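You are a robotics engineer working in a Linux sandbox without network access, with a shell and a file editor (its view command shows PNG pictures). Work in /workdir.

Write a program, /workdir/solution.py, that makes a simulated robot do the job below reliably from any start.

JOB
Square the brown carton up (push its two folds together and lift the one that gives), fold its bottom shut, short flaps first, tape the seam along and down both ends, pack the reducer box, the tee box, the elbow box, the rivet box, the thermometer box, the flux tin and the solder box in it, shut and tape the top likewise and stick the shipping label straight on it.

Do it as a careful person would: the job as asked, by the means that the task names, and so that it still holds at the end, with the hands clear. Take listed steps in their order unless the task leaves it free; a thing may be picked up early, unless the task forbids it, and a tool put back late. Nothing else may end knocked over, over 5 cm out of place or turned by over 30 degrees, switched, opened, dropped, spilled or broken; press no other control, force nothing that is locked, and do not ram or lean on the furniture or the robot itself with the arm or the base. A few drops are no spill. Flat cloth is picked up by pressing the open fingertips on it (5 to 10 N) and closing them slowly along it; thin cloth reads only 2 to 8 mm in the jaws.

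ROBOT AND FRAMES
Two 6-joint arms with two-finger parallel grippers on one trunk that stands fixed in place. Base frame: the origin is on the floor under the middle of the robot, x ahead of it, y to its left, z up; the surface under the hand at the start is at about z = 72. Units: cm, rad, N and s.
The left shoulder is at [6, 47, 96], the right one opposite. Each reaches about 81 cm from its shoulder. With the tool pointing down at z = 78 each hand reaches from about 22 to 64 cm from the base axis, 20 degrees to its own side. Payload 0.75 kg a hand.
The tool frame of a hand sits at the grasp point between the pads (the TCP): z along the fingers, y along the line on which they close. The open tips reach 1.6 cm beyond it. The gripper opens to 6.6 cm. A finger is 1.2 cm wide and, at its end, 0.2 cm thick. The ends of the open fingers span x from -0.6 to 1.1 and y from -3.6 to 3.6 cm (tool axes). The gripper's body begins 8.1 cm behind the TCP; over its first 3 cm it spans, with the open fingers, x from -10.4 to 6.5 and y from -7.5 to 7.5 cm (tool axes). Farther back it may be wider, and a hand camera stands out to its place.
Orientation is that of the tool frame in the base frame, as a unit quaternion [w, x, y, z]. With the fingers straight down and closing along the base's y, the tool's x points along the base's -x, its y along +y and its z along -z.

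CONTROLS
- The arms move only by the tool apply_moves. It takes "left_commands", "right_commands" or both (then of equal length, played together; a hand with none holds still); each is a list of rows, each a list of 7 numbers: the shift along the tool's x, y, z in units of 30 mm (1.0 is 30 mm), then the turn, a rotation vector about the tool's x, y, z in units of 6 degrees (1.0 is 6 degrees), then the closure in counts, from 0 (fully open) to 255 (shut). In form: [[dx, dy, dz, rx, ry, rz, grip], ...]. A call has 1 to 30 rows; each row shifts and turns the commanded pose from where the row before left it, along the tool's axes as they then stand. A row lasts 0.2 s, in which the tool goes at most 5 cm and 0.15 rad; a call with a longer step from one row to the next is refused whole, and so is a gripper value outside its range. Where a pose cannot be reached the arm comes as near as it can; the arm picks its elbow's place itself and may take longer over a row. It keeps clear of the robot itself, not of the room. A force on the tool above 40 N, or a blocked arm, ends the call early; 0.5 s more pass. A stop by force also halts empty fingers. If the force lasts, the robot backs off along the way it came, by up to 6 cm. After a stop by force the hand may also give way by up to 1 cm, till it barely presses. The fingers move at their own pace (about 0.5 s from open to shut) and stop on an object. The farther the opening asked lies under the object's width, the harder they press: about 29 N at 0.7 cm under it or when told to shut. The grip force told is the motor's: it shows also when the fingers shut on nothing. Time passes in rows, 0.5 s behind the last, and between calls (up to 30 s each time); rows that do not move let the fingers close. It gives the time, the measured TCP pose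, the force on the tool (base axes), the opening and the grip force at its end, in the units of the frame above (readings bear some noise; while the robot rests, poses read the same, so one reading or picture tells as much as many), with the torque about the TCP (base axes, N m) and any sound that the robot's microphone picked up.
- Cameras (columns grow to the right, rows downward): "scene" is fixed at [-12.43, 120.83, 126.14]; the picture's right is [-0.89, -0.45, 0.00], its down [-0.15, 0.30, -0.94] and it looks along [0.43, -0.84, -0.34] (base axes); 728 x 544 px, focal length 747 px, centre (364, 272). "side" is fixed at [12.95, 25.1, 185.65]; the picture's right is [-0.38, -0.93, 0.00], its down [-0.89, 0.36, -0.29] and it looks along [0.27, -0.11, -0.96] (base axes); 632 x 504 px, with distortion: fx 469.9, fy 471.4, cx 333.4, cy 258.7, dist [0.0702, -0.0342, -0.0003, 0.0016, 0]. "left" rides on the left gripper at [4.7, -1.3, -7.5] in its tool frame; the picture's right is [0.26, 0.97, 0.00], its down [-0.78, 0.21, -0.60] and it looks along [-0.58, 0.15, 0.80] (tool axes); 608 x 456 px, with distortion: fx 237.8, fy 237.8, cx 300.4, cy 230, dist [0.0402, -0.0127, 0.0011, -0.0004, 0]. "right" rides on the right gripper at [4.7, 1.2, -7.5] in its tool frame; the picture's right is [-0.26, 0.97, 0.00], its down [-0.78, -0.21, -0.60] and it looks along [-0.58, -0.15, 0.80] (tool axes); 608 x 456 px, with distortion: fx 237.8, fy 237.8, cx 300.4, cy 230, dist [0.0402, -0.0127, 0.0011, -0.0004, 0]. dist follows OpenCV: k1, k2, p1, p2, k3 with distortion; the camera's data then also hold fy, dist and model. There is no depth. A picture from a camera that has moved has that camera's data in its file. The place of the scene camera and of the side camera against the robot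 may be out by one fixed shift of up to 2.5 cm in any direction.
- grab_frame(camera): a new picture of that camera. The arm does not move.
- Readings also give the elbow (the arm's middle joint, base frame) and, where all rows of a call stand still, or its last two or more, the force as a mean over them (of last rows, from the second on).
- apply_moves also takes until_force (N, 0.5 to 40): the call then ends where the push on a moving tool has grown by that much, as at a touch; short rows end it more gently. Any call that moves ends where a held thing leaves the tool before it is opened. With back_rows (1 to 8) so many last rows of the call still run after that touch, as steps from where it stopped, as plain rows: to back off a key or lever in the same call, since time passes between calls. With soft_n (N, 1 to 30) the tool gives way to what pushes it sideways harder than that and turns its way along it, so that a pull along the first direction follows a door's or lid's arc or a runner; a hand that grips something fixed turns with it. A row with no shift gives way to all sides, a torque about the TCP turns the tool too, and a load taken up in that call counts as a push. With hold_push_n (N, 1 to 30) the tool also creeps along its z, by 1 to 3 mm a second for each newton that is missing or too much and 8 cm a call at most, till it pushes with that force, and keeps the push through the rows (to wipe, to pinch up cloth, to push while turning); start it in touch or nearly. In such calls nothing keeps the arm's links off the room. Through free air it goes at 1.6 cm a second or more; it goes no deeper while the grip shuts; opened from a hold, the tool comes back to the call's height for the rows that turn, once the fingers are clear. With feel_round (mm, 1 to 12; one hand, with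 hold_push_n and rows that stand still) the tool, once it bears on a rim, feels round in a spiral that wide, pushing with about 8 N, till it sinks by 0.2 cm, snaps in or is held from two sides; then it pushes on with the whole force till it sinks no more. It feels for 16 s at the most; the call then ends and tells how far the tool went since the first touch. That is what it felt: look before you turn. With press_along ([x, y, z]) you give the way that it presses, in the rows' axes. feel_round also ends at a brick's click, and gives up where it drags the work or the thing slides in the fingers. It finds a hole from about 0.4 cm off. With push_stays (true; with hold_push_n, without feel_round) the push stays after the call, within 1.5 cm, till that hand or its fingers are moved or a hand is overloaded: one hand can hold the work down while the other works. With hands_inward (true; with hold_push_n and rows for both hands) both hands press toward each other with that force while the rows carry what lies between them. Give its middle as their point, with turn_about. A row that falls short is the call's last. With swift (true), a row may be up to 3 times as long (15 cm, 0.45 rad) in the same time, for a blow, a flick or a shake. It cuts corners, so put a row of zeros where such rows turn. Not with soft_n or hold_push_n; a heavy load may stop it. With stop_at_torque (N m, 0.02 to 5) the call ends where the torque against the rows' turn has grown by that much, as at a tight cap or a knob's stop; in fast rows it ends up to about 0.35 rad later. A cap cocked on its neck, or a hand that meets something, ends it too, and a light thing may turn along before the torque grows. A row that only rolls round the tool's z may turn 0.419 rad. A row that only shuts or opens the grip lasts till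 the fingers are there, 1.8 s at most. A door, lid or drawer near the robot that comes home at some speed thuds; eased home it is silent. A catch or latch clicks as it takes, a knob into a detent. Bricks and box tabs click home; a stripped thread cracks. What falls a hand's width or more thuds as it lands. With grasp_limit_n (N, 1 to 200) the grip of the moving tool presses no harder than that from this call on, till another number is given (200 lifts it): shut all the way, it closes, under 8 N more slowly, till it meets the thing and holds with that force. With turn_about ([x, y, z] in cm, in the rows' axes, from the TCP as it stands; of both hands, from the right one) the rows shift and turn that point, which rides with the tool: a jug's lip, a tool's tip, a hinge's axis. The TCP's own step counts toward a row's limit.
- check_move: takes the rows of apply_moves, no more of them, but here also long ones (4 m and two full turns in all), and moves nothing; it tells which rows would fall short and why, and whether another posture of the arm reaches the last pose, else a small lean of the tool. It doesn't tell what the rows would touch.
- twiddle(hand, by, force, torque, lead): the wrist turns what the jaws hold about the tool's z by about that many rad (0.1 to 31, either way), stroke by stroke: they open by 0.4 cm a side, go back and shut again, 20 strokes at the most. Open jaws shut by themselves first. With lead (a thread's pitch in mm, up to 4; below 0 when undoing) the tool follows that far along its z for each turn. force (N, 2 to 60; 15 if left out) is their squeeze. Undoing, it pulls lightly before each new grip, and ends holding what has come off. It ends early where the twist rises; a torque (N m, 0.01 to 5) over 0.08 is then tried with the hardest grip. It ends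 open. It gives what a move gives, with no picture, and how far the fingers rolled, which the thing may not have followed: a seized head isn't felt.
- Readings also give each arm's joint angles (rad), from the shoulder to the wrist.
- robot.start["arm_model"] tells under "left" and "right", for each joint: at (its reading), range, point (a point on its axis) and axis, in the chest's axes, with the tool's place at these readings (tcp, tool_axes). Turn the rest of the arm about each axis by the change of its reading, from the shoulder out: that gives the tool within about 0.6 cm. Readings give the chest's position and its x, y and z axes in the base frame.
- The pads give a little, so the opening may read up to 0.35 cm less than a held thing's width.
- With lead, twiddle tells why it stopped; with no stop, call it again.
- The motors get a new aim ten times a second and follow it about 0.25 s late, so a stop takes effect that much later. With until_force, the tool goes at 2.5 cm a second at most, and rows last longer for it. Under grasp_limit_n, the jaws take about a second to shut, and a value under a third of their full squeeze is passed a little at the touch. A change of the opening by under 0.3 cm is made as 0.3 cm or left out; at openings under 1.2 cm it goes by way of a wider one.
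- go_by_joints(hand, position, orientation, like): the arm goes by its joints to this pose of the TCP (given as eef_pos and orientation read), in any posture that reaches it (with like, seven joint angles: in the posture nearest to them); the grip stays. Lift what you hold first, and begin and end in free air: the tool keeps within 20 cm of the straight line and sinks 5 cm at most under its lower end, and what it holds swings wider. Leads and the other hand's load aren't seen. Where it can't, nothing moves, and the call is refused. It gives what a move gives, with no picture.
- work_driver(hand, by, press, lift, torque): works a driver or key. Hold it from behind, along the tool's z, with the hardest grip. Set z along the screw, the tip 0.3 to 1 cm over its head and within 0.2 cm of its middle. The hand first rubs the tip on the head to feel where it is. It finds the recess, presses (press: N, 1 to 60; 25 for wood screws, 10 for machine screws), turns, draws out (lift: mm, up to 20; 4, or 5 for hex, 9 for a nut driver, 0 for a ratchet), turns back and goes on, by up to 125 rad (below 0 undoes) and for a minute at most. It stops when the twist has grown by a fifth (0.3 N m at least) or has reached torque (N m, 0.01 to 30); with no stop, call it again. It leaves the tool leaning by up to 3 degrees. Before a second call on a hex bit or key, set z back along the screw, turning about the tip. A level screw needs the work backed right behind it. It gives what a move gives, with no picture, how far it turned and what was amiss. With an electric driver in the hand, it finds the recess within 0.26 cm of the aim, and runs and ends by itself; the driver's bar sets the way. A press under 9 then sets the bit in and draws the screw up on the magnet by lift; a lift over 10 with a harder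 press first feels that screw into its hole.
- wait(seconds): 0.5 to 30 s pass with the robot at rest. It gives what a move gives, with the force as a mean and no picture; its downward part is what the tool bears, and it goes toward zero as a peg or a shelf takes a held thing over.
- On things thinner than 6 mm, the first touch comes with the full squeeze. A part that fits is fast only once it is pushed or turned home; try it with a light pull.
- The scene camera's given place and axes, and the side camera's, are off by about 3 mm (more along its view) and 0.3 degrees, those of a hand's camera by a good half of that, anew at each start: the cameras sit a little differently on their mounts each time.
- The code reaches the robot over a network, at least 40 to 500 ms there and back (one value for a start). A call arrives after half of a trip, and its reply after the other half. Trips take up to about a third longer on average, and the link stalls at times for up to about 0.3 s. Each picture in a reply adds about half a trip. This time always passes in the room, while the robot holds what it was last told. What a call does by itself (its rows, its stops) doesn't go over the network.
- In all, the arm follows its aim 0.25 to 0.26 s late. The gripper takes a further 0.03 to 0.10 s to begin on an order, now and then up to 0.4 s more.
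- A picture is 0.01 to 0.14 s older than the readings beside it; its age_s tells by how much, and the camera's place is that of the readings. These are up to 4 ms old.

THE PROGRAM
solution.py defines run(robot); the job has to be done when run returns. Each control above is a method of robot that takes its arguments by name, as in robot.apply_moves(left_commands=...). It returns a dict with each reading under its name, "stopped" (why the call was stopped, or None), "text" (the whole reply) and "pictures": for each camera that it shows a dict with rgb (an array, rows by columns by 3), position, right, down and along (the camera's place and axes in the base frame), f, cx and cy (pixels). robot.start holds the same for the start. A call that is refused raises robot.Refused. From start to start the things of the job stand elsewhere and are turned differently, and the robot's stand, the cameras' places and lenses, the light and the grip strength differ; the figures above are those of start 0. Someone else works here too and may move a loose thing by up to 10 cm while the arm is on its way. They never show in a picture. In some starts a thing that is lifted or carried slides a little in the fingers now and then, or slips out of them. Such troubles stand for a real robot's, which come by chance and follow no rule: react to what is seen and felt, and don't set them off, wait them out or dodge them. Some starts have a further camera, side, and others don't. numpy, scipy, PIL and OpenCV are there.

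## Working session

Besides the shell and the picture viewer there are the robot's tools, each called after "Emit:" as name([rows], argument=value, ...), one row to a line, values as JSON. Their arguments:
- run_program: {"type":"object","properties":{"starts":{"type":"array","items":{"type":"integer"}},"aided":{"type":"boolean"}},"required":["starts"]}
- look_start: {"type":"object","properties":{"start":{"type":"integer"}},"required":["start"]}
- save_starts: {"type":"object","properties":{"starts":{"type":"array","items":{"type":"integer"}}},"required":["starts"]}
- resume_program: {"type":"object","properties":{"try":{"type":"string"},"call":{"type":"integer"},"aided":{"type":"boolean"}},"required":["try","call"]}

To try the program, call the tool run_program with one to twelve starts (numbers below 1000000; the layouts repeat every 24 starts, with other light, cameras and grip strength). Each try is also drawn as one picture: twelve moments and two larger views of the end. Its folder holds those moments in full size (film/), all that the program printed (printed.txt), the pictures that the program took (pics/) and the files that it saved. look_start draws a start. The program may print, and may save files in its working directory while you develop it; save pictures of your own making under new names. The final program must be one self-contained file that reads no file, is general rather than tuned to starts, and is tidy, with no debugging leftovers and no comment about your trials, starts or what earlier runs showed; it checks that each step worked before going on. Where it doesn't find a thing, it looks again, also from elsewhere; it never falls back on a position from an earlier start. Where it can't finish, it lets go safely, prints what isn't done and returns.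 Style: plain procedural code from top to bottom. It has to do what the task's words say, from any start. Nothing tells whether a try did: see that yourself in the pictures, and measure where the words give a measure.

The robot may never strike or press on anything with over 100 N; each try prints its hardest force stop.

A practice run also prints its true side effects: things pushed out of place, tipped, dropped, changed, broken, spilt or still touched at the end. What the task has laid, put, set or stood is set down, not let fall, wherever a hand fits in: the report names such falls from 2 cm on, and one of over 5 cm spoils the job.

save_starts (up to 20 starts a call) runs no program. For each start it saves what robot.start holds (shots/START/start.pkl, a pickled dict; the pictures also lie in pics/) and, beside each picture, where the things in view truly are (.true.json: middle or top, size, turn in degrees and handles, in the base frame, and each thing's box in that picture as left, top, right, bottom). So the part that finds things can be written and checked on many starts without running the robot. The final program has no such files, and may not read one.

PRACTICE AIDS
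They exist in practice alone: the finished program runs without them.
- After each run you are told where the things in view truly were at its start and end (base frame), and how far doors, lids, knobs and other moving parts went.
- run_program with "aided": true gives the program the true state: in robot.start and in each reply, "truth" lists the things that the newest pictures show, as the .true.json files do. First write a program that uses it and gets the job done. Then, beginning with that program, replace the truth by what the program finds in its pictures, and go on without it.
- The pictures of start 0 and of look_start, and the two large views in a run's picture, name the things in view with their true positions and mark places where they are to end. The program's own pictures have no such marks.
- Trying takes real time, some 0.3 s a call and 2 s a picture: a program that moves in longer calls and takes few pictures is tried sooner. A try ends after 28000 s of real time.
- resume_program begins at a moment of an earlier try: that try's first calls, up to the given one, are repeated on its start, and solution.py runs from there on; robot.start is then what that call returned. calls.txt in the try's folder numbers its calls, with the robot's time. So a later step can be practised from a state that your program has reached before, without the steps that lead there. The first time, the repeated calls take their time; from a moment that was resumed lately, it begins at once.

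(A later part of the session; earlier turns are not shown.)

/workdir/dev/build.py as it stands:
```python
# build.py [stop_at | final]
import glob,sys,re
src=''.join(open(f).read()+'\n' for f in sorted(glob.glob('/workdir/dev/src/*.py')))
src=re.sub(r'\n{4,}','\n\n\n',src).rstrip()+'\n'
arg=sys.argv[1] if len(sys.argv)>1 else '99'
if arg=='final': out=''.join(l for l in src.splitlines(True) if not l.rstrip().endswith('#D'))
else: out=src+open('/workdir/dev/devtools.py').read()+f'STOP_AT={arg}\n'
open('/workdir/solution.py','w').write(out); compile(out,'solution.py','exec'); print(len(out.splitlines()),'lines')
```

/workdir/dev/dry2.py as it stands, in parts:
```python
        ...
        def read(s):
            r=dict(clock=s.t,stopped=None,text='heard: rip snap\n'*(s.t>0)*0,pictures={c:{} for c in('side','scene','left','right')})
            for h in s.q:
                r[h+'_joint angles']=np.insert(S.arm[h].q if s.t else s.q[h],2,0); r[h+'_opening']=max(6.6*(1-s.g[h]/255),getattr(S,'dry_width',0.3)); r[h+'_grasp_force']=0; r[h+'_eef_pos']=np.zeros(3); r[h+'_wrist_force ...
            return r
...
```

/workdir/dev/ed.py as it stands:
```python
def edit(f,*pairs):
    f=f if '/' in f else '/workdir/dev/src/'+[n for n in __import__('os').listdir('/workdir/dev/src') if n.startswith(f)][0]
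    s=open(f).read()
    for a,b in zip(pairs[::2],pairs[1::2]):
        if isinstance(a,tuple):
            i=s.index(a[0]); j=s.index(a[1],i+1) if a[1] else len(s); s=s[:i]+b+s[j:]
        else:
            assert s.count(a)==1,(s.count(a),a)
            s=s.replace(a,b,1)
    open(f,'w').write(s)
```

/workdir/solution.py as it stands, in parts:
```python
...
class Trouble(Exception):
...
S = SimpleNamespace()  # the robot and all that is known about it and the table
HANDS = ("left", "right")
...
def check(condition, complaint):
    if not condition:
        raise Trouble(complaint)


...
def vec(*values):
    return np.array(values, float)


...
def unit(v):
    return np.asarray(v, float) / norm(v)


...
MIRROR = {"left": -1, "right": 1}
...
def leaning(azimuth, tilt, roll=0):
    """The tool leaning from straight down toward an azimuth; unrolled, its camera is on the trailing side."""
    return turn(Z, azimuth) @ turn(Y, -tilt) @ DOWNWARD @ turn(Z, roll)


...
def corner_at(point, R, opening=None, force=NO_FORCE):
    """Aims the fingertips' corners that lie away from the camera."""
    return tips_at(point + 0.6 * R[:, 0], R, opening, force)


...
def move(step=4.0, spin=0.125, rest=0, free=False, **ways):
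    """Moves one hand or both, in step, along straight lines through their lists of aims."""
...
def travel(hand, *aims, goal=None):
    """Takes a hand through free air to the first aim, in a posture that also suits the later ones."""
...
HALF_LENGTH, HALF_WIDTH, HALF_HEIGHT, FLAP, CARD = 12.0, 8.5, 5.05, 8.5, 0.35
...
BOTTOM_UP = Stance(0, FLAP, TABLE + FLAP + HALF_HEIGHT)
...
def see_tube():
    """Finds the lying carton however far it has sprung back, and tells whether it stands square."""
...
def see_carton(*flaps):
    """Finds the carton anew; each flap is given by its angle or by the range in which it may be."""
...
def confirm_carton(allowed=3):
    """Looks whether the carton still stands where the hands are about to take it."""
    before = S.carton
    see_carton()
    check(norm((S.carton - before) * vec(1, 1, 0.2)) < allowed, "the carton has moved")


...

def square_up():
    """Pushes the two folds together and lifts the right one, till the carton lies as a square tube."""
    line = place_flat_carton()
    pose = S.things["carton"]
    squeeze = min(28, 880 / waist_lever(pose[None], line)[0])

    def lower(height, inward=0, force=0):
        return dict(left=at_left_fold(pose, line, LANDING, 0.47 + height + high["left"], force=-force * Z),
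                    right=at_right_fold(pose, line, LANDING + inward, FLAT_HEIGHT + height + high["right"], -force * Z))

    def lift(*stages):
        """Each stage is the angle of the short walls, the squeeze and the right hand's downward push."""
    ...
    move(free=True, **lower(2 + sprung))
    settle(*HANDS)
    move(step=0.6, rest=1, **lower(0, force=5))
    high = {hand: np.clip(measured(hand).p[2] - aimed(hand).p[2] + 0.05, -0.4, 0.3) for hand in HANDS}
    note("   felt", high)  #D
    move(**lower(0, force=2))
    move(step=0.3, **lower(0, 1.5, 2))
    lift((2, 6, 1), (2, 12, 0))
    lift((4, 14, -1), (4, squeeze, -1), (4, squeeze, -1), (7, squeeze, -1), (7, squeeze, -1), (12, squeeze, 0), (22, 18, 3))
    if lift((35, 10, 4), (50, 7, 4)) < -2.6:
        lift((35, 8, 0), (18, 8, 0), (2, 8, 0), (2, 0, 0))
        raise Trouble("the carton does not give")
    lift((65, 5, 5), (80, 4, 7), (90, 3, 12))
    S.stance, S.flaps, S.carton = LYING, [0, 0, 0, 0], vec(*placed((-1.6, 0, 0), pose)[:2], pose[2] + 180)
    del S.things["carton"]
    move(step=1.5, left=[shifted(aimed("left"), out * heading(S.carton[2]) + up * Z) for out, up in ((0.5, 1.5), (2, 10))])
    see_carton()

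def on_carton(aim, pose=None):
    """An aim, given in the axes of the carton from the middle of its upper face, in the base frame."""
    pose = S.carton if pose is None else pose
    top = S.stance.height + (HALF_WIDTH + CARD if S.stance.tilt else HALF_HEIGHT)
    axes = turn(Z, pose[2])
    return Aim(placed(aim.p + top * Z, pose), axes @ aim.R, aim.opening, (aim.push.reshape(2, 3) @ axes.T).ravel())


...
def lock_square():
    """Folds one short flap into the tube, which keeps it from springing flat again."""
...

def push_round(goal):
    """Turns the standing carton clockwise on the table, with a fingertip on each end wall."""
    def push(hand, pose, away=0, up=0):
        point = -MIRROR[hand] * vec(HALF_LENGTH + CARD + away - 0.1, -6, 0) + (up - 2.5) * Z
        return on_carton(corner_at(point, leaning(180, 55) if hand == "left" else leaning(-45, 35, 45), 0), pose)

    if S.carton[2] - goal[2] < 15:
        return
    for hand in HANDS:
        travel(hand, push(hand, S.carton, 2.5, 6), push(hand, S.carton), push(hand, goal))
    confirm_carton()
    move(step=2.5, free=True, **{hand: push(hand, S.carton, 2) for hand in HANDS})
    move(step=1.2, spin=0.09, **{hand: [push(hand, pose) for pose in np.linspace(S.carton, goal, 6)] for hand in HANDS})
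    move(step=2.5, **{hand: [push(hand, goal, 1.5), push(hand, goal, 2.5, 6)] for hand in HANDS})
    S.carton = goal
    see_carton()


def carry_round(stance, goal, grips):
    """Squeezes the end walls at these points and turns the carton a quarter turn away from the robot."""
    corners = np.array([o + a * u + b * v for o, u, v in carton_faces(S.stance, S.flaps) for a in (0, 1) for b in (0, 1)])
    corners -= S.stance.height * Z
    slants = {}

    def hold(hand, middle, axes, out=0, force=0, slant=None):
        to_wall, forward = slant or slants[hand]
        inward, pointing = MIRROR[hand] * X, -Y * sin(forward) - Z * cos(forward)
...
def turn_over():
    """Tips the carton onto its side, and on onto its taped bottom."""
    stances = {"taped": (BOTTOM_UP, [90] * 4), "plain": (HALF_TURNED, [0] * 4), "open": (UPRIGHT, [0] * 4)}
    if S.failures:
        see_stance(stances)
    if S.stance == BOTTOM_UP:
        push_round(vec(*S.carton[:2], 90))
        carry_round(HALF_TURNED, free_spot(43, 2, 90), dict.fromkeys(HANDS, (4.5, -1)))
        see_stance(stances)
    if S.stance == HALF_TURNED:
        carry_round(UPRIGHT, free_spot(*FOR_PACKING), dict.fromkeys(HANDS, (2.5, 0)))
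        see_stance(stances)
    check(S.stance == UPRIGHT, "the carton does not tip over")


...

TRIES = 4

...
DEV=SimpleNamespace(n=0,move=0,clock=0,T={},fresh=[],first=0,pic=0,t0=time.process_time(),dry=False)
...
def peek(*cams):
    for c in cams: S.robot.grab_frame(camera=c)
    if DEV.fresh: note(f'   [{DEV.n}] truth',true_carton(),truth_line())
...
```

View /tmp/m.png

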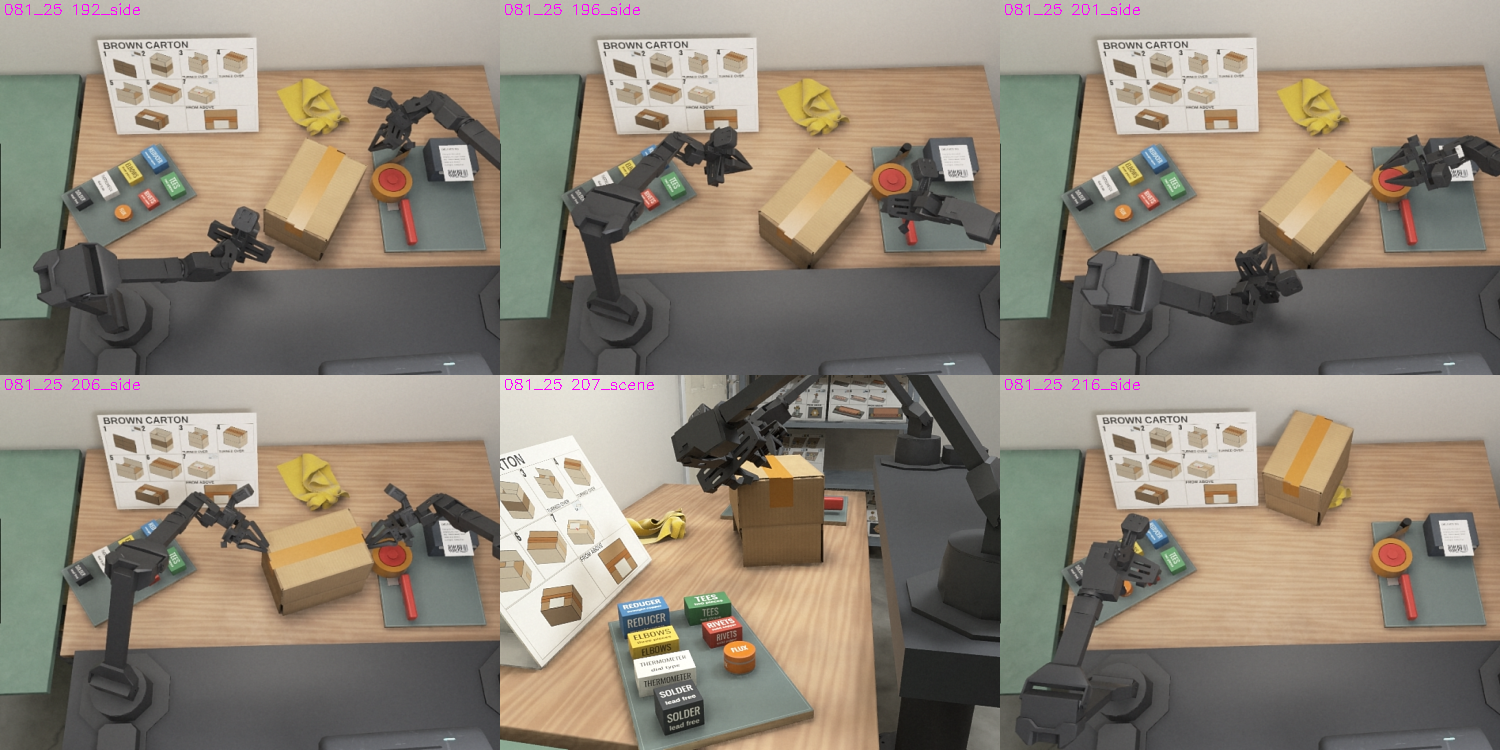

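```bash
cd /workdir; cat > /tmp/sq.py <<'EOF'
import re,glob,numpy as np
for d in sorted(glob.glob('runs/0[678][0-9]_start*')):
    try: L=open(d+'/log.txt').read().split('\n')
    except: continue
    if d<'runs/067': continue
    sq=None
    for i,l in enumerate(L):
        if l.startswith('squaring'): sq=l
        if l.startswith('felt'): felt=[round(float(x),2) for x in re.findall(r": (-?[\d.]+)",l)]
        if l.startswith('overshoot (22'):
            m=re.findall(r'p\[(.*?)\] d\[(.*?)\] a(\d+) F\[(.*?)\]',L[i-1]); nx=[x for x in L[i+1:i+6] if x.startswith(('overshoot','TROUBLE'))][0]
            c=re.findall(r'\[(.*?)\]',sq); line=(-4,-3,-1.5)[int(np.argmin(np.array(c[1].split(),float)))]
            print(d[5:].replace('start',''),c[0],line,felt,'L',m[0][0],'|',m[0][1],'F',m[0][3],'R',m[1][1],'F',m[1][3],'o',l.split()[-1],'=>',nx.split()[-1] if nx[0]=='o' else 'BLOCK')
EOF
python3 /tmp/sq.py
```

```text
067_15 39.6 2 -86.1 -4 [-0.08, 0.05] L 34.5 22.3 73.7 | 0.3 0 0  F -5 20 7 R -0.9 0.9 -0.3 F 1 -13 -2 o 0.9 => 0.5
067_16 44.3 4.8 -89.6 -1.5 [0.01, -0.29] L 43.1 25.6 73.8 | 0.4 0.2 0.1 F -5 20 -0 R -1.1 0.6 -0.7 F 0 -16 -2 o 0.4 => -0.5
067_2 39.7 7.7 -90.3 -4 [-0.01, -0.14] L 36.5 28.7 73.7 | 0.8 0.5 0  F -4 22 1 R -0.8 0.1 -0.4 F 0 -17 -1 o -0.3 => -0.4
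068_15 39.9 2 -86  -4 [-0.04, -0.01] L 35 22.3 73.7 | 0.5 0 0.1 F -4 18 3 R -0.8 0.6 -0.4 F -1 -16 -1 o 0.6 => 0.3
068_16 42.5 4.7 -90  -1.5 [-0.02, -0.31] L 41.2 25.3 73.8 | 0.1 0.1 0.1 F -3 19 1 R -1.1 0.4 -0.9 F -1 -17 -3 o 0.4 => -0.5
068_2 38.7 7.6 -90.4 -4 [0.02, -0.06] L 35.6 28.6 73.8 | 0.7 0.4 0.1 F -3 21 1 R -0.5 0 -0.4 F -1 -19 -0 o -0.3 => -0.4
068_8 40.8 -6.7 -85.7 -4 [-0.06, -0.07] L 35.4 13.6 73.7 | 0.1 0.1 0  F -7 21 5 R -0.6 0.6 -0.2 F -0 -16 -1 o 0.6 => 0.3
070_15 39.5 2.1 -86.2 -4 [-0.04, -0.05] L 34.5 22.4 73.7 | 0.3 0.1 0  F -3 20 7 R -0.9 0.7 -0.3 F 1 -14 -2 o 0.7 => 0.3
070_16 42.5 4.8 -89.9 -3 [0.09, -0.36] L 39.7 25.5 73.9 | 0.2 0.1 0.1 F -3 18 2 R -1.1 0.5 -0.7 F -0 -17 -2 o 0.3 => -0.4
070_2 40.9 7.6 -89.6 -4 [-0.09, -0.28] L 37.3 28.7 73.5 | 0.6 0.6 -0.1 F -3 21 0 R -1 0.2 -0.8 F -2 -18 -0 o -0.3 => -0.7
070_8 40.8 -6.8 -85.3 -4 [0.0, -0.12] L 35.2 13.4 73.7 | 0.1 0.1 0  F -6 21 3 R -0.6 0.5 -0.2 F 2 -15 -1 o 0.4 => 0.2
071_16 42.4 4.8 -89.7 -1.5 [-0.0, -0.29] L 41.1 25.6 73.8 | 0.3 0.3 0.1 F -4 20 1 R -1.3 0.3 -1.2 F 0 -17 -4 o 0.1 => -3.7
071_16 42 5.2 -89.5 -4 [0.3, -0.35] L 38.3 25.8 74.3 | 0.5 0.1 0.3 F -4 19 1 R -0.7 0.6 -0.8 F -1 -16 -2 o 0.5 => -0.3
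071_2 40.9 7.4 -89.8 -4 [-0.13, -0.22] L 37.4 28.7 73.6 | 0.6 0.7 -0  F -6 24 9 R -1.7 -0.3 -4.2 F 17 3 -22 o -1.0 => BLOCK
071_2 39.4 7.4 -89.8 -4 [0.12, -0.22] L 36.1 28.4 74  | 0.7 0.5 0.1 F -3 22 1 R -0.6 0.1 -0.6 F -2 -18 -1 o -0.4 => -0.7
071_23 39 9.7 -85.4 -4 [0.06, -0.05] L 34.1 30.4 73.8 | 0.7 0.5 -0  F -4 21 1 R -1.1 0.2 -0.6 F -0 -17 -2 o -0.2 => BLOCK
071_23 38.6 9.7 -88.7 -4 [0.03, -0.16] L 35 30.5 73.8 | 0.8 0.4 0.1 F -4 21 1 R -0.5 0.1 -0.5 F -1 -19 -1 o -0.2 => -0.7
071_8 40.8 -6.6 -85.6 -4 [-0.0, -0.12] L 35.4 13.7 73.7 | 0.2 0.1 0  F -4 21 5 R -0.6 0.5 -0.1 F 1 -16 -1 o 0.5 => 0.2
072_11 40.9 -4.1 -89.2 -4 [-0.06, -0.24] L 36.9 17.7 73.6 | 0.3 -0.5 -0  F -2 19 1 R -0.6 -0.1 -0.6 F -2 -20 -2 o 0.4 => -0.5
072_16 45.3 4.7 -89  -3 [-0.05, -0.15] L 42.3 26.5 73.7 | 0.5 -0.5 0  F 2 17 0 R -0.9 0 -0.8 F -1 -19 -2 o 0.5 => -0.5
072_2 40 7.7 -89.7 -4 [0.03, -0.13] L 36.5 30 73.8 | 0.7 0.1 0.1 F -1 19 -1 R -0.5 -0.3 -0.7 F -2 -21 0 o -0.3 => -0.6
072_5 41 -5.5 -88.5 -4 [0.3, -0.38] L 36.8 15.8 74.1 | 0.3 -0.8 0.1 F -2 16 7 R -0.6 -0.5 -1  F -2 -21 -2 o 0.4 => -0.9
078_11 41.2 -3.5 -90.2 -4 [-0.03, -0.14] L 37.3 18.4 73.6 | 0 -0.4 -0.1 F 1 16 -2 R -0.3 -0.2 -0.7 F -2 -19 -2 o 0.2 => -0.5
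078_16 42.5 4.7 -89.7 -1.5 [-0.02, -0.1] L 41.1 26.7 73.8 | 0.2 -0.3 0.1 F -2 18 -1 R -0.9 0.2 -0.8 F -1 -19 -2 o 0.5 => -0.5
078_20 41.1 2.7 -90.2 -4 [-0.03, 0.16] L 37.6 24.3 73.8 | 0.5 -0.7 0.1 F -2 18 1 R -0.6 0.3 -0.3 F -2 -17 -1 o 1.0 => 0.1
078_7 38.8 0.4 -90.2 -1.5 [0.06, -0.15] L 37.8 22.6 73.8 | 0.4 -0.1 0.1 F -2 20 -0 R -0.7 -0.3 -0.8 F -1 -21 -2 o -0.2 => -1.2
078_7 41.2 -0.8 -91.6 -4 [0.02, -0.17] L 38.1 21.3 73.8 | 0.3 -0.3 0.1 F -1 18 0 R -0.1 -0.3 -0.5 F -2 -20 0 o -0.0 => -1.3
079_27 40.9 6 -89.5 -4 [0.05, -0.17] L 37.2 27.8 73.8 | 0.5 -0.4 0.1 F 0 16 0 R -1 0.2 -0.7 F -2 -19 -2 o 0.6 => -0.2
079_31 38.6 0 -90.1 -1.5 [0.02, -0.2] L 37.5 21.8 73.8 | 0.4 -0.6 0  F -2 19 -1 R -0.4 -0.3 -0.7 F -2 -20 -1 o 0.3 => -1.1
079_35 41.3 -3.5 -89.1 -4 [-0.09, -0.2] L 37.6 18.3 73.7 | 0.6 -0.4 0.1 F -0 17 -1 R -0.6 -0.3 -0.8 F -2 -20 -1 o 0.1 => -0.6
079_40 42.1 5 -89.5 -3 [0.04, 0.01] L 39.2 26.7 73.9 | 0.3 -0.5 0.1 F -2 18 1 R -0.6 -0.1 -0.6 F -1 -18 -2 o 0.5 => -0.5
081_24 42.4 -5.7 -92.3 -4 [-0.13, -0.11] L 39.6 16.3 73.6 | 0.3 -0.5 0  F -0 17 3 R -0.5 -0.4 -0.5 F -2 -19 -3 o 0.0 => -0.7
081_25 38.4 5.5 -90.1 -4 [-0.16, -0.21] L 34.4 26.8 73.5 | -0 -0.9 -0  F 0 11 3 R -1.4 1.1 -0.4 F -1 -12 -3 o 2.0 => 0.7
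081_28 41.5 9.7 -89.7 -4 [-0.14, -0.4] L 37.9 31.5 73.6 | 0.4 -0.4 -0  F -1 16 0 R -1.8 -0.7 -3.7 F 5 -6 -14 o -0.3 => BLOCK
081_28 41.3 9.6 -90.3 -4 [-0.16, -0.32] L 37.9 31.5 73.6 | 0.4 -0.4 0  F -2 17 1 R -1.4 -0.7 -4  F 9 -3 -16 o -0.3 => BLOCK
081_28 41.2 9.9 -89.8 -4 [-0.13, -0.37] L 37.4 31.6 73.6 | 0.3 -0.5 -0  F -2 16 2 R -1.7 -0.9 -3.9 F 6 -7 -14 o -0.3 => BLOCK
081_28 41 9.2 -90.8 -4 [-0.08, -0.37] L 37.7 30.9 73.7 | 0.4 -0.6 0.1 F 0 15 0 R -1.7 -0.6 -3.9 F 8 -4 -17 o 0.0 => BLOCK
081_30 41.4 6.5 -89.2 -4 [0.12, -0.31] L 37.5 28.5 74  | 0.4 -0.2 0.1 F -0 19 -5 R -0.7 -0.6 -1.2 F 0 -20 -4 o -0.4 => -4.6
081_30 41.2 7.4 -88.4 -4 [0.13, -0.3] L 36.9 29.4 73.9 | 0.3 -0.2 0.1 F -1 19 -3 R -0.4 -0.6 -1.4 F -0 -20 -4 o -0.5 => -4.5
081_30 40.9 6.4 -89.3 -4 [0.15, -0.29] L 36.9 28.2 74  | 0.3 -0.4 0.1 F -1 17 -3 R -0.6 -0.2 -0.7 F 0 -19 -2 o 0.3 => -0.6
```

```bash
cd /workdir/dev; cat > /tmp/e3.py <<'EOF'
exec(open('ed.py').read())
edit('70', ('def push_round(', 'def carry_round('), '''def push_round(azimuth):
    """Turns the standing carton clockwise on the table, between a fingertip on each end wall."""
    def push(hand, pose, away=0, up=0):
        point = -MIRROR[hand] * vec(HALF_LENGTH + CARD + away, -2.5, 0)
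        R = leaning(180, 55) if hand == "left" else leaning(-45, 35, 45)
        return on_carton(corner_at(point + (up - 2.5) * Z, R, 0, -8 * unit(point) * (away == 0)), pose)

    goal = vec(*S.carton[:2], azimuth)
    for hand in HANDS:
        travel(hand, push(hand, S.carton, 2.5, 6), push(hand, S.carton), push(hand, goal))
    confirm_carton()
    move(step=2.5, free=True, **{hand: push(hand, S.carton, 2) for hand in HANDS})
    move(step=1.2, spin=0.09, **{hand: [push(hand, S.carton, 0.4)] + [push(hand, pose) for pose in np.linspace(S.carton, goal, 6)]
                                 for hand in HANDS})
    move(step=1.5, **{hand: [push(hand, goal, 1.5), push(hand, goal, 2.5, 6)] for hand in HANDS})
    S.carton = (S.carton + goal) / 2
    see_carton()
    check(abs(S.carton[2] - azimuth) < 18, "the carton does not turn")


''', '''    if S.stance == BOTTOM_UP:
        push_round(vec(*S.carton[:2], 90))
''', '''    if S.stance == BOTTOM_UP:
        if S.carton[2] > 105:
            push_round(90)
''')
EOF
python3 /tmp/e3.py; python3 build.py 1; cd ..; python3 - <<'EOF'
s=open('solution.py').read()
old=s[s.index("    lift((4, 14, -1), (4, squeeze, -1)"):s.index("    if lift((35, 10, 4)")]
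new='''    lift((8, 11, -1), (16, 11, -1)); peek("side")
    for f in (16, 20, 24, 28, 32):
        lift((16, f, -1), (16, f, -1)); peek("side")
        if DEV.T["left wall"]["now"] > 13: break
    lift((16, 18, 0), (22, 16, 3)); peek("side")
'''
s=s.replace(old,new).replace('STOP_AT=1','STOP_AT=2').replace("TRIES = 4","TRIES = 2").replace('''        square_up()
        lock_square()
        check(see_tube(), "the carton has sprung back")''','''        square_up()''')
open('solution.py','w').write(s)
EOF
```

```text
2457 lines
```

Emit:
run_program(starts=[28,30,2,23], aided=true)

```text
start 28: the program ran to its end; ended at 74 s after 45 calls; force stops 0; side effects: carton right is still touched; carton back is still touched; picture: runs/082_start28/film.png
truly, at the start (base frame, cm): brown carton middle [46.3, 18.2, 72.2], turned -100.0 degrees; reducer box middle [65.5, 49.0, 75.2], turned -103.0 degrees; brown carton inside top [41.9, 19.0, 80.8], turned -100.0 degrees; tee box middle [62.7, 39.0, 74.8], turned -108.0 degrees; elbow box middle [57.9, 51.1, 74.6], turned -104.0 degrees; rivet box middle [55.2, 41.1, 74.5], turned -101.0 degrees; thermometer box middle [50.4, 53.1, 74.7], turned -107.0 degrees; flux tin middle [47.7, 43.1, 74.6], turned -105.0 degrees; solder box middle [42.9, 55.2, 75.0], turned -102.0 degrees; shipping label middle [64.9, -33.1, 80.7], turned -91.0 degrees; brown carton back bottom flap middle [34.0, 3.1, 73.2], turned to 0.0 degrees (shut 90.0, open 0.0); brown carton right bottom flap middle [33.8, -0.4, 72.5], turned to -0.0 degrees (shut 90.0, open 0.0); brown carton back wall middle [43.3, 1.5, 73.2], turned to 178.0 degrees (shut 90.0, open 0.0); brown carton front bottom flap middle [37.0, 19.9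, 72.2], turned to 0.0 degrees (shut 90.0, open 0.0); brown carton left bottom flap middle [38.0, 23.3, 72.9], turned to 0.0 degrees (shut 90.0, open 0.0); brown carton back top flap middle [52.5, -0.2, 73.2], turned to 0.0 degrees (shut 90.0, open 0.0)
truly, at the end (base frame, cm): brown carton middle [41.7, 11.8, 72.2], turned -93.0 degrees; reducer box middle [65.5, 49.0, 75.2], turned -103.0 degrees; tee box middle [62.7, 39.0, 74.8], turned -108.0 degrees; elbow box middle [57.9, 51.1, 74.6], turned -104.0 degrees; rivet box middle [55.2, 41.1, 74.5], turned -101.0 degrees; thermometer box middle [50.4, 53.1, 74.7], turned -107.0 degrees; flux tin middle [47.7, 43.1, 74.6], turned -105.0 degrees; solder box middle [42.9, 55.2, 75.0], turned -102.0 degrees; shipping label middle [64.9, -33.1, 80.7], turned -91.0 degrees; brown carton left bottom flap middle [33.2, 24.1, 80.9], turned to 0.0 degrees (shut 90.0, open 0.0); brown carton left wall middle [42.2, 23.7, 80.9], turned to 88.3 degrees (shut 90.0, open 0.0); brown carton back wall middle [41.7, 11.3, 89.5], turned to 91.7 degrees (shut 90.0, open 0.0); brown carton right wall middle [41.1, -0.7, 80.9], turned to 88.3 degrees (shut 90.0, open 0.0); brown carton right bottom flap middle [32.1, -0.3, 80.8], turned to 0.0 degrees (shut 90.0, open 0.0); brown carton back bottom flap middle [32.3, 11.7, 89.5], turned to 0.0 degrees (shut 90.0, open 0.0); brown carton right top flap middle [50.1, -1.0, 80.8], turned to 0.6 degrees (shut 90.0, open 0.0)
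truly, parts that move: brown carton back bottom flap turns from 90 (shut) to 0 (open) degrees: 0 at the start, 0 to 0 on the way, 0 at the end; brown carton right bottom flap turns from 90 (shut) to 0 (open) degrees: -0 at the start, -0 to -0 on the way, 0 at the end; brown carton back wall turns from 90 (shut) to 0 (open) degrees: 178 at the start, 88.9 to 178 on the way, 91.7 at the end; brown carton front bottom flap turns from 90 (shut) to 0 (open) degrees: 0 at the start, 0 to 0 on the way, 0 at the end; brown carton left bottom flap turns from 90 (shut) to 0 (open) degrees: 0 at the start, 0 to 0 on the way, 0 at the end; brown carton back top flap turns from 90 (shut) to 0 (open) degrees: 0 at the start, 0 to 0 on the way, 0 at the end; brown carton left wall turns from 90 (shut) to 0 (open) degrees: 2 at the start, 2 to 91.1 on the way, 88.3 at the end; brown carton left top flap turns from 90 (shut) to 0 (open) degrees: 0 at the start, 0 to 0 on the way, 0 at the end
The carton is packed, taped and labelled.

start 30: the program ran to its end; ended at 148 s after 83 calls; force stops 0; side effects: carton right bottom is still touched; picture: runs/082_start30/film.png
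truly, at the start (base frame, cm): brown carton middle [36.8, 12.4, 72.2], turned -85.0 degrees; reducer box middle [50.2, 42.9, 75.2], turned -149.0 degrees; brown carton inside top [32.3, 12.0, 80.8], turned -85.0 degrees; tee box middle [41.1, 37.9, 74.8], turned -154.0 degrees; elbow box middle [46.5, 49.7, 74.6], turned -150.0 degrees; rivet box middle [37.4, 44.7, 74.5], turned -147.0 degrees; thermometer box middle [42.7, 56.5, 74.7], turned -153.0 degrees; flux tin middle [33.6, 51.5, 74.6], turned -151.0 degrees; solder box middle [39.0, 63.4, 75.0], turned -148.0 degrees; shipping label middle [54.6, -35.8, 80.7], turned -77.0 degrees; brown carton back wall middle [38.3, -4.5, 73.2], turned to 178.0 degrees (shut 90.0, open 0.0); brown carton back bottom flap middle [28.9, -5.3, 73.2], turned to 0.0 degrees (shut 90.0, open 0.0); order board middle [40.0, 50.6, 72.6], turned -151.0 degrees; brown carton back top flap middle [47.6, -3.6, 73.2], turned to 0.0 degrees (shut 90.0, open 0.0); brown carton front bottom flap middle [27.4, 11.6, 72.2], turned to 0.0 degrees (shut 90.0, open 0.0); brown carton left wall middle [36.5, 15.9, 72.9], turned to 2.0 degrees (shut 90.0, open 0.0)
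truly, at the end (base frame, cm): brown carton middle [41.3, 10.1, 72.2], turned -88.0 degrees; reducer box middle [50.2, 42.9, 75.2], turned -149.0 degrees; tee box middle [41.1, 37.9, 74.8], turned -154.0 degrees; elbow box middle [46.5, 49.7, 74.6], turned -150.0 degrees; rivet box middle [37.4, 44.7, 74.5], turned -147.0 degrees; thermometer box middle [42.7, 56.5, 74.7], turned -153.0 degrees; flux tin middle [33.6, 51.5, 74.6], turned -151.0 degrees; solder box middle [39.0, 63.4, 75.0], turned -148.0 degrees; shipping label middle [54.6, -35.8, 80.7], turned -77.0 degrees; brown carton left wall middle [40.8, 21.8, 80.9], turned to 86.6 degrees (shut 90.0, open 0.0); brown carton left bottom flap middle [31.8, 21.4, 80.9], turned to 0.1 degrees (shut 90.0, open 0.0); brown carton back wall middle [41.3, 9.1, 89.5], turned to 93.4 degrees (shut 90.0, open 0.0); brown carton right wall middle [41.7, -2.6, 80.8], turned to 86.7 degrees (shut 90.0, open 0.0); brown carton back bottom flap middle [31.9, 8.8, 89.5], turned to 0.3 degrees (shut 90.0, open 0.0); brown carton right bottom flap middle [32.7, -2.9, 80.8], turned to 0.5 degrees (shut 90.0, open 0.0); brown carton left top flap middle [49.8, 22.1, 80.9], turned to -0.6 degrees (shut 90.0, open 0.0)
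truly, parts that move: brown carton back wall turns from 90 (shut) to 0 (open) degrees: 178 at the start, 90.7 to 178 on the way, 93.4 at the end; brown carton back bottom flap turns from 90 (shut) to 0 (open) degrees: 0 at the start, 0 to 0.3 on the way, 0.3 at the end; brown carton back top flap turns from 90 (shut) to 0 (open) degrees: 0 at the start, 0 to 0.2 on the way, 0.2 at the end; brown carton front bottom flap turns from 90 (shut) to 0 (open) degrees: 0 at the start, 0 to 0.3 on the way, 0.3 at the end; brown carton left wall turns from 90 (shut) to 0 (open) degrees: 2 at the start, 2 to 89.3 on the way, 86.6 at the end; brown carton left top flap turns from 90 (shut) to 0 (open) degrees: 0 at the start, -0.6 to 0 on the way, -0.6 at the end; brown carton left bottom flap turns from 90 (shut) to 0 (open) degrees: 0 at the start, 0 to 0.1 on the way, 0.1 at the end; brown carton front top flap turns from 90 (shut) to 0 (open) degrees: 0 at the start, 0 to 0.5 on the way, 0.5 at the end
Trying to square the carton up: stopped in row 3 (right hand): the arm was blocked (hand on something outside); the commanded pose is now the measured one
The carton is packed, taped and labelled.

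start 2: the program ran to its end; ended at 83 s after 51 calls; force stops 0; side effects: carton right is still touched; carton back is still touched; picture: runs/082_start2/film.png
truly, at the start (base frame, cm): brown carton middle [49.9, 16.2, 72.2], turned -95.0 degrees; reducer box middle [34.9, 38.4, 75.2], turned 94.0 degrees; brown carton inside top [45.5, 16.5, 80.8], turned -95.0 degrees; tee box middle [34.5, 48.7, 74.8], turned 89.0 degrees; elbow box middle [42.7, 38.6, 74.6], turned 93.0 degrees; rivet box middle [42.3, 49.0, 74.5], turned 96.0 degrees; thermometer box middle [50.5, 38.9, 74.7], turned 90.0 degrees; flux tin middle [50.1, 49.3, 74.6], turned 92.0 degrees; solder box middle [58.3, 39.2, 75.0], turned 95.0 degrees; shipping label middle [61.6, -34.2, 80.7], turned -91.0 degrees; brown carton back bottom flap middle [39.2, 0.0, 73.2], turned to 0.0 degrees (shut 90.0, open 0.0); brown carton back wall middle [48.6, -0.8, 73.2], turned to 178.0 degrees (shut 90.0, open 0.0); brown carton front bottom flap middle [40.6, 16.9, 72.2], turned to 0.0 degrees (shut 90.0, open 0.0); brown carton left bottom flap middle [41.3, 20.4, 72.9], turned to 0.0 degrees (shut 90.0, open 0.0); order board middle [46.4, 44.0, 72.6], turned 92.0 degrees; brown carton left wall middle [50.2, 19.7, 72.9], turned to 2.0 degrees (shut 90.0, open 0.0)
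truly, at the end (base frame, cm): brown carton middle [40.3, 9.8, 72.2], turned -91.0 degrees; reducer box middle [34.9, 38.4, 75.2], turned 94.0 degrees; brown carton inside top [35.8, 9.9, 80.8], turned -91.0 degrees; tee box middle [34.5, 48.7, 74.8], turned 89.0 degrees; elbow box middle [42.7, 38.6, 74.6], turned 93.0 degrees; rivet box middle [42.3, 49.0, 74.5], turned 96.0 degrees; thermometer box middle [50.5, 38.9, 74.7], turned 90.0 degrees; flux tin middle [50.1, 49.3, 74.6], turned 92.0 degrees; solder box middle [58.3, 39.2, 75.0], turned 95.0 degrees; shipping label middle [61.6, -34.2, 80.7], turned -91.0 degrees; brown carton left wall middle [40.6, 22.2, 80.9], turned to 91.1 degrees (shut 90.0, open 0.0); brown carton left bottom flap middle [31.6, 22.3, 80.9], turned to 0.0 degrees (shut 90.0, open 0.0); brown carton right wall middle [40.1, -2.2, 80.9], turned to 91.1 degrees (shut 90.0, open 0.0); brown carton back wall middle [40.3, 10.2, 89.5], turned to 88.9 degrees (shut 90.0, open 0.0); brown carton right bottom flap middle [31.1, -2.0, 80.8], turned to 0.0 degrees (shut 90.0, open 0.0); brown carton back bottom flap middle [30.9, 10.3, 89.5], turned to 0.1 degrees (shut 90.0, open 0.0)
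truly, parts that move: brown carton back bottom flap turns from 90 (shut) to 0 (open) degrees: 0 at the start, 0 to 0.1 on the way, 0.1 at the end; brown carton back wall turns from 90 (shut) to 0 (open) degrees: 178 at the start, 85.8 to 178 on the way, 88.9 at the end; brown carton front bottom flap turns from 90 (shut) to 0 (open) degrees: 0 at the start, 0 to 0 on the way, 0 at the end; brown carton left bottom flap turns from 90 (shut) to 0 (open) degrees: 0 at the start, 0 to 0 on the way, 0 at the end; brown carton left wall turns from 90 (shut) to 0 (open) degrees: 2 at the start, 2 to 94.2 on the way, 91.1 at the end; brown carton right bottom flap turns from 90 (shut) to 0 (open) degrees: -0 at the start, -0 to -0 on the way, 0 at the end; brown carton left top flap turns from 90 (shut) to 0 (open) degrees: 0 at the start, 0 to 0 on the way, 0 at the end; brown carton right wall turns from 90 (shut) to 0 (open) degrees: 2 at the start, 2 to 94.2 on the way, 91.1 at the end
The carton is packed, taped and labelled.

start 23: the program ran to its end; ended at 96 s after 54 calls; force stops 0; side effects: carton right is still touched; picture: runs/082_start23/film.png
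truly, at the start (base frame, cm): brown carton middle [35.5, 17.5, 72.2], turned -88.0 degrees; reducer box middle [50.9, 60.4, 75.2], turned -54.0 degrees; brown carton inside top [31.0, 17.4, 80.8], turned -88.0 degrees; tee box middle [56.7, 51.8, 74.8], turned -59.0 degrees; elbow box middle [44.4, 56.1, 74.6], turned -55.0 degrees; rivet box middle [50.2, 47.5, 74.5], turned -52.0 degrees; thermometer box middle [38.0, 51.7, 74.7], turned -58.0 degrees; flux tin middle [43.8, 43.1, 74.6], turned -56.0 degrees; solder box middle [31.5, 47.4, 75.0], turned -53.0 degrees; shipping label middle [54.2, -34.0, 80.7], turned -92.0 degrees; brown carton back bottom flap middle [26.8, 0.2, 73.2], turned to 0.0 degrees (shut 90.0, open 0.0); brown carton back wall middle [36.2, 0.6, 73.2], turned to 178.0 degrees (shut 90.0, open 0.0); brown carton back top flap middle [45.6, 0.9, 73.2], turned to 0.0 degrees (shut 90.0, open 0.0); brown carton front bottom flap middle [26.1, 17.2, 72.2], turned to 0.0 degrees (shut 90.0, open 0.0); brown carton left bottom flap middle [26.4, 20.7, 72.9], turned to 0.0 degrees (shut 90.0, open 0.0); brown carton left wall middle [35.4, 21.1, 72.9], turned to 2.0 degrees (shut 90.0, open 0.0)
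truly, at the end (base frame, cm): brown carton middle [38.8, 13.1, 72.2], turned -86.0 degrees; reducer box middle [50.9, 60.4, 75.2], turned -54.0 degrees; tee box middle [56.7, 51.8, 74.8], turned -59.0 degrees; elbow box middle [44.4, 56.1, 74.6], turned -55.0 degrees; rivet box middle [50.2, 47.5, 74.5], turned -52.0 degrees; thermometer box middle [38.0, 51.7, 74.7], turned -58.0 degrees; flux tin middle [43.8, 43.1, 74.6], turned -56.0 degrees; solder box middle [31.5, 47.4, 75.0], turned -53.0 degrees; shipping label middle [54.2, -34.0, 80.7], turned -92.0 degrees; brown carton left wall middle [38.0, 24.9, 80.9], turned to 87.6 degrees (shut 90.0, open 0.0); brown carton left bottom flap middle [29.0, 24.3, 80.8], turned to 0.0 degrees (shut 90.0, open 0.0); brown carton back wall middle [38.7, 12.4, 89.6], turned to 92.4 degrees (shut 90.0, open 0.0); brown carton right wall middle [39.5, 0.6, 80.9], turned to 87.6 degrees (shut 90.0, open 0.0); brown carton back bottom flap middle [29.4, 11.8, 89.5], turned to 0.1 degrees (shut 90.0, open 0.0); brown carton right bottom flap middle [30.6, 0.0, 80.8], turned to 0.0 degrees (shut 90.0, open 0.0); brown carton left top flap middle [46.9, 25.5, 81.0], turned to -0.5 degrees (shut 90.0, open 0.0)
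truly, parts that move: brown carton back bottom flap turns from 90 (shut) to 0 (open) degrees: 0 at the start, 0 to 0.1 on the way, 0.1 at the end; brown carton back wall turns from 90 (shut) to 0 (open) degrees: 178 at the start, 88.9 to 178 on the way, 92.4 at the end; brown carton back top flap turns from 90 (shut) to 0 (open) degrees: 0 at the start, 0 to 0 on the way, 0 at the end; brown carton front bottom flap turns from 90 (shut) to 0 (open) degrees: 0 at the start, 0 to 0 on the way, 0 at the end; brown carton left bottom flap turns from 90 (shut) to 0 (open) degrees: 0 at the start, 0 to 0 on the way, 0 at the end; brown carton left wall turns from 90 (shut) to 0 (open) degrees: 2 at the start, 2 to 91.1 on the way, 87.6 at the end; brown carton left top flap turns from 90 (shut) to 0 (open) degrees: 0 at the start, -0.5 to 0 on the way, -0.5 at the end; brown carton front top flap turns from 90 (shut) to 0 (open) degrees: 0 at the start, 0 to 0 on the way, 0 at the end
The carton is packed, taped and labelled.
```

```bash
cd /workdir; for d in $(ls -d runs/* | tail -4); do echo == $d; grep -E "^squaring|^felt|lift:|truth|TROUBLE|SEEN" $d/log.txt | sed -E 's/lift:[0-9]+ //; s/\(array.*\)//; s/ o[0-9.]+//g' | cut -c1-150 | awk '/truth/{sub(/.*truth/,""); printf " ==> %s", $0; next} {printf "\n%s", $0}'; echo; done
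```

```text
== runs/082_start2

squaring [49.7 7.6 -94.7] [12.1 12.7 13.1] best [40 7.6 -90 ] 1.09
squaring [40.8 7.6 -89.6] [1.5 5.7 7.6] best [40 7.6 -90 ] 1.06
felt {'left': 0.010261902826431427, 'right': -0.32286984815722236}
CLEAR left reducer box 0.2
[35 65] l p[37.2 29.9 73.7] d[0.5 -0 0 ] a1 F[0 11 -2] r p[38.8 -10 74.1] d[0.1 0.1 -0.1] a1 F[6 -6 -1]
CLEAR left reducer box 0.2
[36 66] l p[37.3 30 73.7] d[0.6 0.1 0 ] a1 F[-1 13 -1] r p[38.5 -9.7 77.6] d[-0.2 -0.3 -0.7] a2 F[-0 -12 -4] ==>   left wall=2
CLEAR left reducer box 0.2
[38 68] l p[37.4 30 73.7] d[0.7 0.2 0 ] a2 F[0 18 -0] r p[38.4 -9.7 77.7] d[-0.3 -0.2 -0.5] a2 F[0 -18 -5] ==>   left wall=2
CLEAR left reducer box 0.2
[40 69] l p[37.4 30.1 73.7] d[0.7 0.2 -0.1] a2 F[-1 22 -1] r p[38.4 -9.7 77.8] d[-0.3 -0.2 -0.5] a2 F[2 -20 -3] ==>   left wall=2
CLEAR left reducer box 0.2
[42 71] l p[37.4 30.1 73.7] d[0.7 0.2 -0 ] a2 F[2 25 -2] r p[38.2 -9.6 77.8] d[-0.5 -0.2 -0.5] a3 F[-2 -25 -3] ==>   left wall=5
CLEAR left reducer box 0.2
[44 72] l p[37.5 30.1 73.7] d[0.8 0.2 -0 ] a2 F[3 29 -2] r p[38.2 -9.4 78 ] d[-0.5 0.1 -0.3] a3 F[2 -28 -1] ==>   left wall=15
CLEAR left reducer box 0.2
[46 74] l p[37.3 30.1 73.7] d[0.6 0.2 -0.1] a1 F[1 18 -1] r p[38.2 -9 79.2] d[-0.5 -0.1 -0.8] a3 F[-0 -17 -2] ==>   left wall=19
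CLEAR left reducer box 0.3
[48 78] l p[37.1 27.2 74.1] d[0.4 0.9 -0.2] a1 F[-2 12 -0] r p[38.8 -7.3 86.8] d[0.1 0 0.2] a1 F[-0 -8 3]
[49 81] l p[36.8 23.2 74.2] d[0.1 0.6 -0.2] a1 F[-2 5 -2] r p[38.7 -0.4 91 ] d[0.1 0.4 0.4] a2 F[-1 -6 14]
[51] SEEN square_up:1397 [40.7 9.6 88.8] [0 0 0 0] 0.84 moved [-0.1 0.3 -1.6] err [0.4 -0.4 -0.2] z 80.85 left wall=91
== runs/082_start23

squaring [36.1 9.3 -87.3] [3.2 3.1 3.1] best [40 9.3 -86 ] 1.28
squaring [40.2 8.8 -85.7] [3.2 3.4 3.4] best [39 10.3 -86 ] 1.3
squaring [39 10.5 -86.3] [1.3 2 6.4] best [39 10.5 -86.3] 1.26
felt {'left': 0.09159953378717774, 'right': -0.20238490267672377}
[42 82] l p[33.8 32.2 73.8] d[0.2 -0.3 0 ] a1 F[1 10 -2] r p[37.9 -7.3 74.3] d[-0 -0 0] a1 F[5 -6 -4]
[43 84] l p[33.9 32.4 73.8] d[0.3 -0.1 0 ] a1 F[-0 12 -1] r p[37.6 -7.1 77.7] d[-0.3 -0.4 -0.7] a2 F[1 -12 -6] ==>   left wall=2
[45 85] l p[33.9 32.5 73.8] d[0.4 -0 0 ] a1 F[-0 17 -2] r p[37.5 -7 77.8] d[-0.4 -0.3 -0.6] a2 F[1 -17 -4] ==>   left wall=2
[47 86] l p[34.1 32.4 73.8] d[0.5 -0.1 0 ] a1 F[-0 21 -2] r p[37.4 -6.8 78 ] d[-0.5 -0.1 -0.4] a2 F[1 -19 -2] ==>   left wall=14
[49 88] l p[34.1 32.4 73.9] d[0.5 -0.1 0.1] a1 F[2 17 -3] r p[37.4 -6.5 79.3] d[-0.4 -0.4 -0.8] a2 F[-0 -19 -2] ==>   left wall=18
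[51 90] l p[34 29.6 74.2] d[0.2 0.8 -0.3] a2 F[-4 14 0] r p[37.9 -4.8 86.9] d[0.2 -0.2 0.2] a1 F[1 -10 3]
[52 93] l p[34.2 26 74.1] d[0.1 0.7 -0.3] a2 F[-0 6 -2] r p[37.7 2.1 91.5] d[0.3 0 0.8] a1 F[-2 -10 18]
[54] SEEN square_up:1397 [39 12 94.1] [0 0 0 0] 0.92 moved [0.1 -0.1 0.4] err [0.3 -0.7 0.1] z 80.9 left wall=88
== runs/082_start28

squaring [44.9 9.9 -99.6] [6.2 6.5 7.1] best [41 9.4 -90 ] 0.33
squaring [41.6 9.7 -89.7] [0.4 0.5 1.4] best [41 9.2 -90 ] 0.27
felt {'left': -0.17587788069880333, 'right': -0.36392460180186675}
[35 62] l p[37.7 31.8 73.5] d[0.2 -0.2 -0.1] a1 F[-3 11 3] r p[39.1 -7.7 74.1] d[-0.4 0.4 -0.1] a1 F[3 -6 -3]
[36 63] l p[37.8 31.8 73.5] d[0.3 -0.1 -0 ] a1 F[-3 10 3] r p[38.9 -7.5 77.7] d[-0.6 -0 -0.5] a2 F[1 -10 -5] ==>   left wall=2
[38 64] l p[37.9 31.8 73.5] d[0.4 -0.1 -0.1] a2 F[-1 16 0] r p[38.6 -7.1 77.9] d[-0.8 0.3 -0.3] a2 F[2 -13 -3] ==>   left wall=13
[40 66] l p[37.9 31.8 73.5] d[0.4 -0.1 -0.1] a2 F[-3 15 2] r p[38.6 -6.7 79.4] d[-0.8 0.1 -0.5] a2 F[-0 -16 -1] ==>   left wall=19
[42 69] l p[37.8 28.9 73.9] d[0.3 0.6 -0.2] a2 F[-4 11 -0] r p[39.2 -5.3 86.7] d[-0.3 0 0.1] a1 F[-1 -9 2]
[43 72] l p[37.5 25.2 73.8] d[-0 0.5 -0.3] a1 F[0 5 -2] r p[39.5 1.4 91.1] d[0 0.1 0.5] a1 F[-1 -7 14]
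[45] SEEN square_up:1397 [41.7 11.5 87.3] [0 0 0 0] 0.95 moved [0.1 0.2 -3 ] err [0 -0 0.3] z 80.85 left wall=88
== runs/082_start30

squaring [37.8 4.2 -84.8] [1.9 2.1 2.8] best [41 6.2 -90 ] -0.08
squaring [41.2 5.6 -90.2] [1.2 1.3 1.6] best [41 6.6 -90 ] -0.08
squaring [41.3 6.5 -88.7] [-0.1 0.2 0.7] best [41 6.5 -90 ] -0.08
felt {'left': 0.16500920728303753, 'right': -0.2881117908001983}
[40 86] l p[37.1 28.4 73.9] d[0.3 -0.4 0 ] a1 F[1 10 -3] r p[39.5 -11.1 74.2] d[0 0.2 -0 ] a1 F[4 -6 -5]
[41 88] l p[37.1 28.4 73.9] d[0.3 -0.3 0 ] a1 F[1 12 -4] r p[39.3 -10.9 77.8] d[-0.2 -0.3 -0.5] a1 F[1 -12 -6] ==>   left wall=2
[43 90] l p[37.3 28.5 74 ] d[0.5 -0.2 0.1] a1 F[0 16 -4] r p[39.2 -10.8 77.9] d[-0.2 -0.2 -0.4] a2 F[-1 -17 -4] ==>   left wall=2
[45 91] l p[37.4 28.5 74 ] d[0.6 -0.2 0.1] a1 F[2 20 -3] r p[39.2 -10.7 78.1] d[-0.3 -0.1 -0.3] a2 F[4 -17 -4] ==>   left wall=2
[47 93] l p[37.4 28.5 74 ] d[0.6 -0.2 0.1] a1 F[0 24 -4] r p[39.2 -10.7 78 ] d[-0.3 -0.1 -0.3] a3 F[2 -23 -2] ==>   left wall=2
[49 95] l p[37.4 28.6 74 ] d[0.6 -0.1 0.1] a2 F[-0 1 -1] r p[39.1 -10.7 78.2] d[-0.4 -0.1 -0.1] a3 F[-2 -4 -1] STOP row 3 (right hand): the arm was bl
TROUBLE square the carton up stopped in row 3 (right hand): the arm was blocked (hand on something outside); the commanded pose is now the measured on ==>   left wall=2
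squaring [41.4 7.5 -90.1] [0.1 0.1 0.5] best [41 6.5 -90 ] -0.08
squaring [41.5 7.2 -91 ] [0 0.1 0.6] best [41 6.2 -90 ] -0.08
felt {'left': 0.10484526497802733, 'right': -0.35580883509527156}
[67 128] l p[37.9 28.8 73.9] d[0 -0.8 0.1] a1 F[0 8 -2] r p[39.3 -10.6 74.2] d[0.4 -0.1 0.1] a1 F[7 -5 1]
[68 130] l p[38.2 29.1 73.9] d[0.3 -0.4 0.1] a1 F[-0 11 0] r p[38.7 -10 77.5] d[-0.2 -0.2 -0.8] a2 F[-0 -10 -5] ==>   left wall=2
[70 132] l p[38.2 29.2 73.9] d[0.4 -0.4 0.1] a1 F[1 15 -2] r p[38.6 -9.9 77.7] d[-0.3 -0 -0.6] a2 F[2 -13 -4] ==>   left wall=2
[72 134] l p[38.3 29.2 73.9] d[0.5 -0.4 0.1] a2 F[3 18 -3] r p[38.5 -9.9 77.7] d[-0.4 -0.1 -0.5] a2 F[-1 -21 -4] ==>   left wall=2
[74 135] l p[38.4 29.2 73.9] d[0.5 -0.4 0.1] a2 F[0 23 -1] r p[38.3 -9.8 77.7] d[-0.6 0 -0.5] a3 F[-1 -22 -2] ==>   left wall=12
[76 137] l p[38.5 29.2 73.9] d[0.6 -0.4 0.1] a2 F[2 28 -4] r p[38.3 -9.7 77.9] d[-0.6 0.2 -0.3] a3 F[2 -24 -1] ==>   left wall=13
[78 139] l p[38.2 29.3 73.9] d[0.4 -0.3 0.1] a1 F[-2 15 -2] r p[38.2 -9.4 79 ] d[-0.7 -0.1 -1 ] a3 F[-0 -16 -4] ==>   left wall=16
[80 142] l p[38.4 26.6 74.4] d[0.6 0.7 -0.1] a2 F[-4 13 2] r p[38.6 -7.7 86.3] d[-0.4 -0 -0.2] a1 F[-2 -9 1]
[81 146] l p[38.1 23 74 ] d[0.4 0.7 -0.4] a1 F[2 4 -2] r p[38.8 -0.8 91.1] d[-0.3 0.3 0.6] a2 F[-4 -8 17]
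[83] SEEN square_up:1397 [41.6 8.8 91.4] [0 0 0 0] 0.77 moved [0.1 0 2.4] err [0.3 -0.8 -0.6] z 80.85 left wall=87
```

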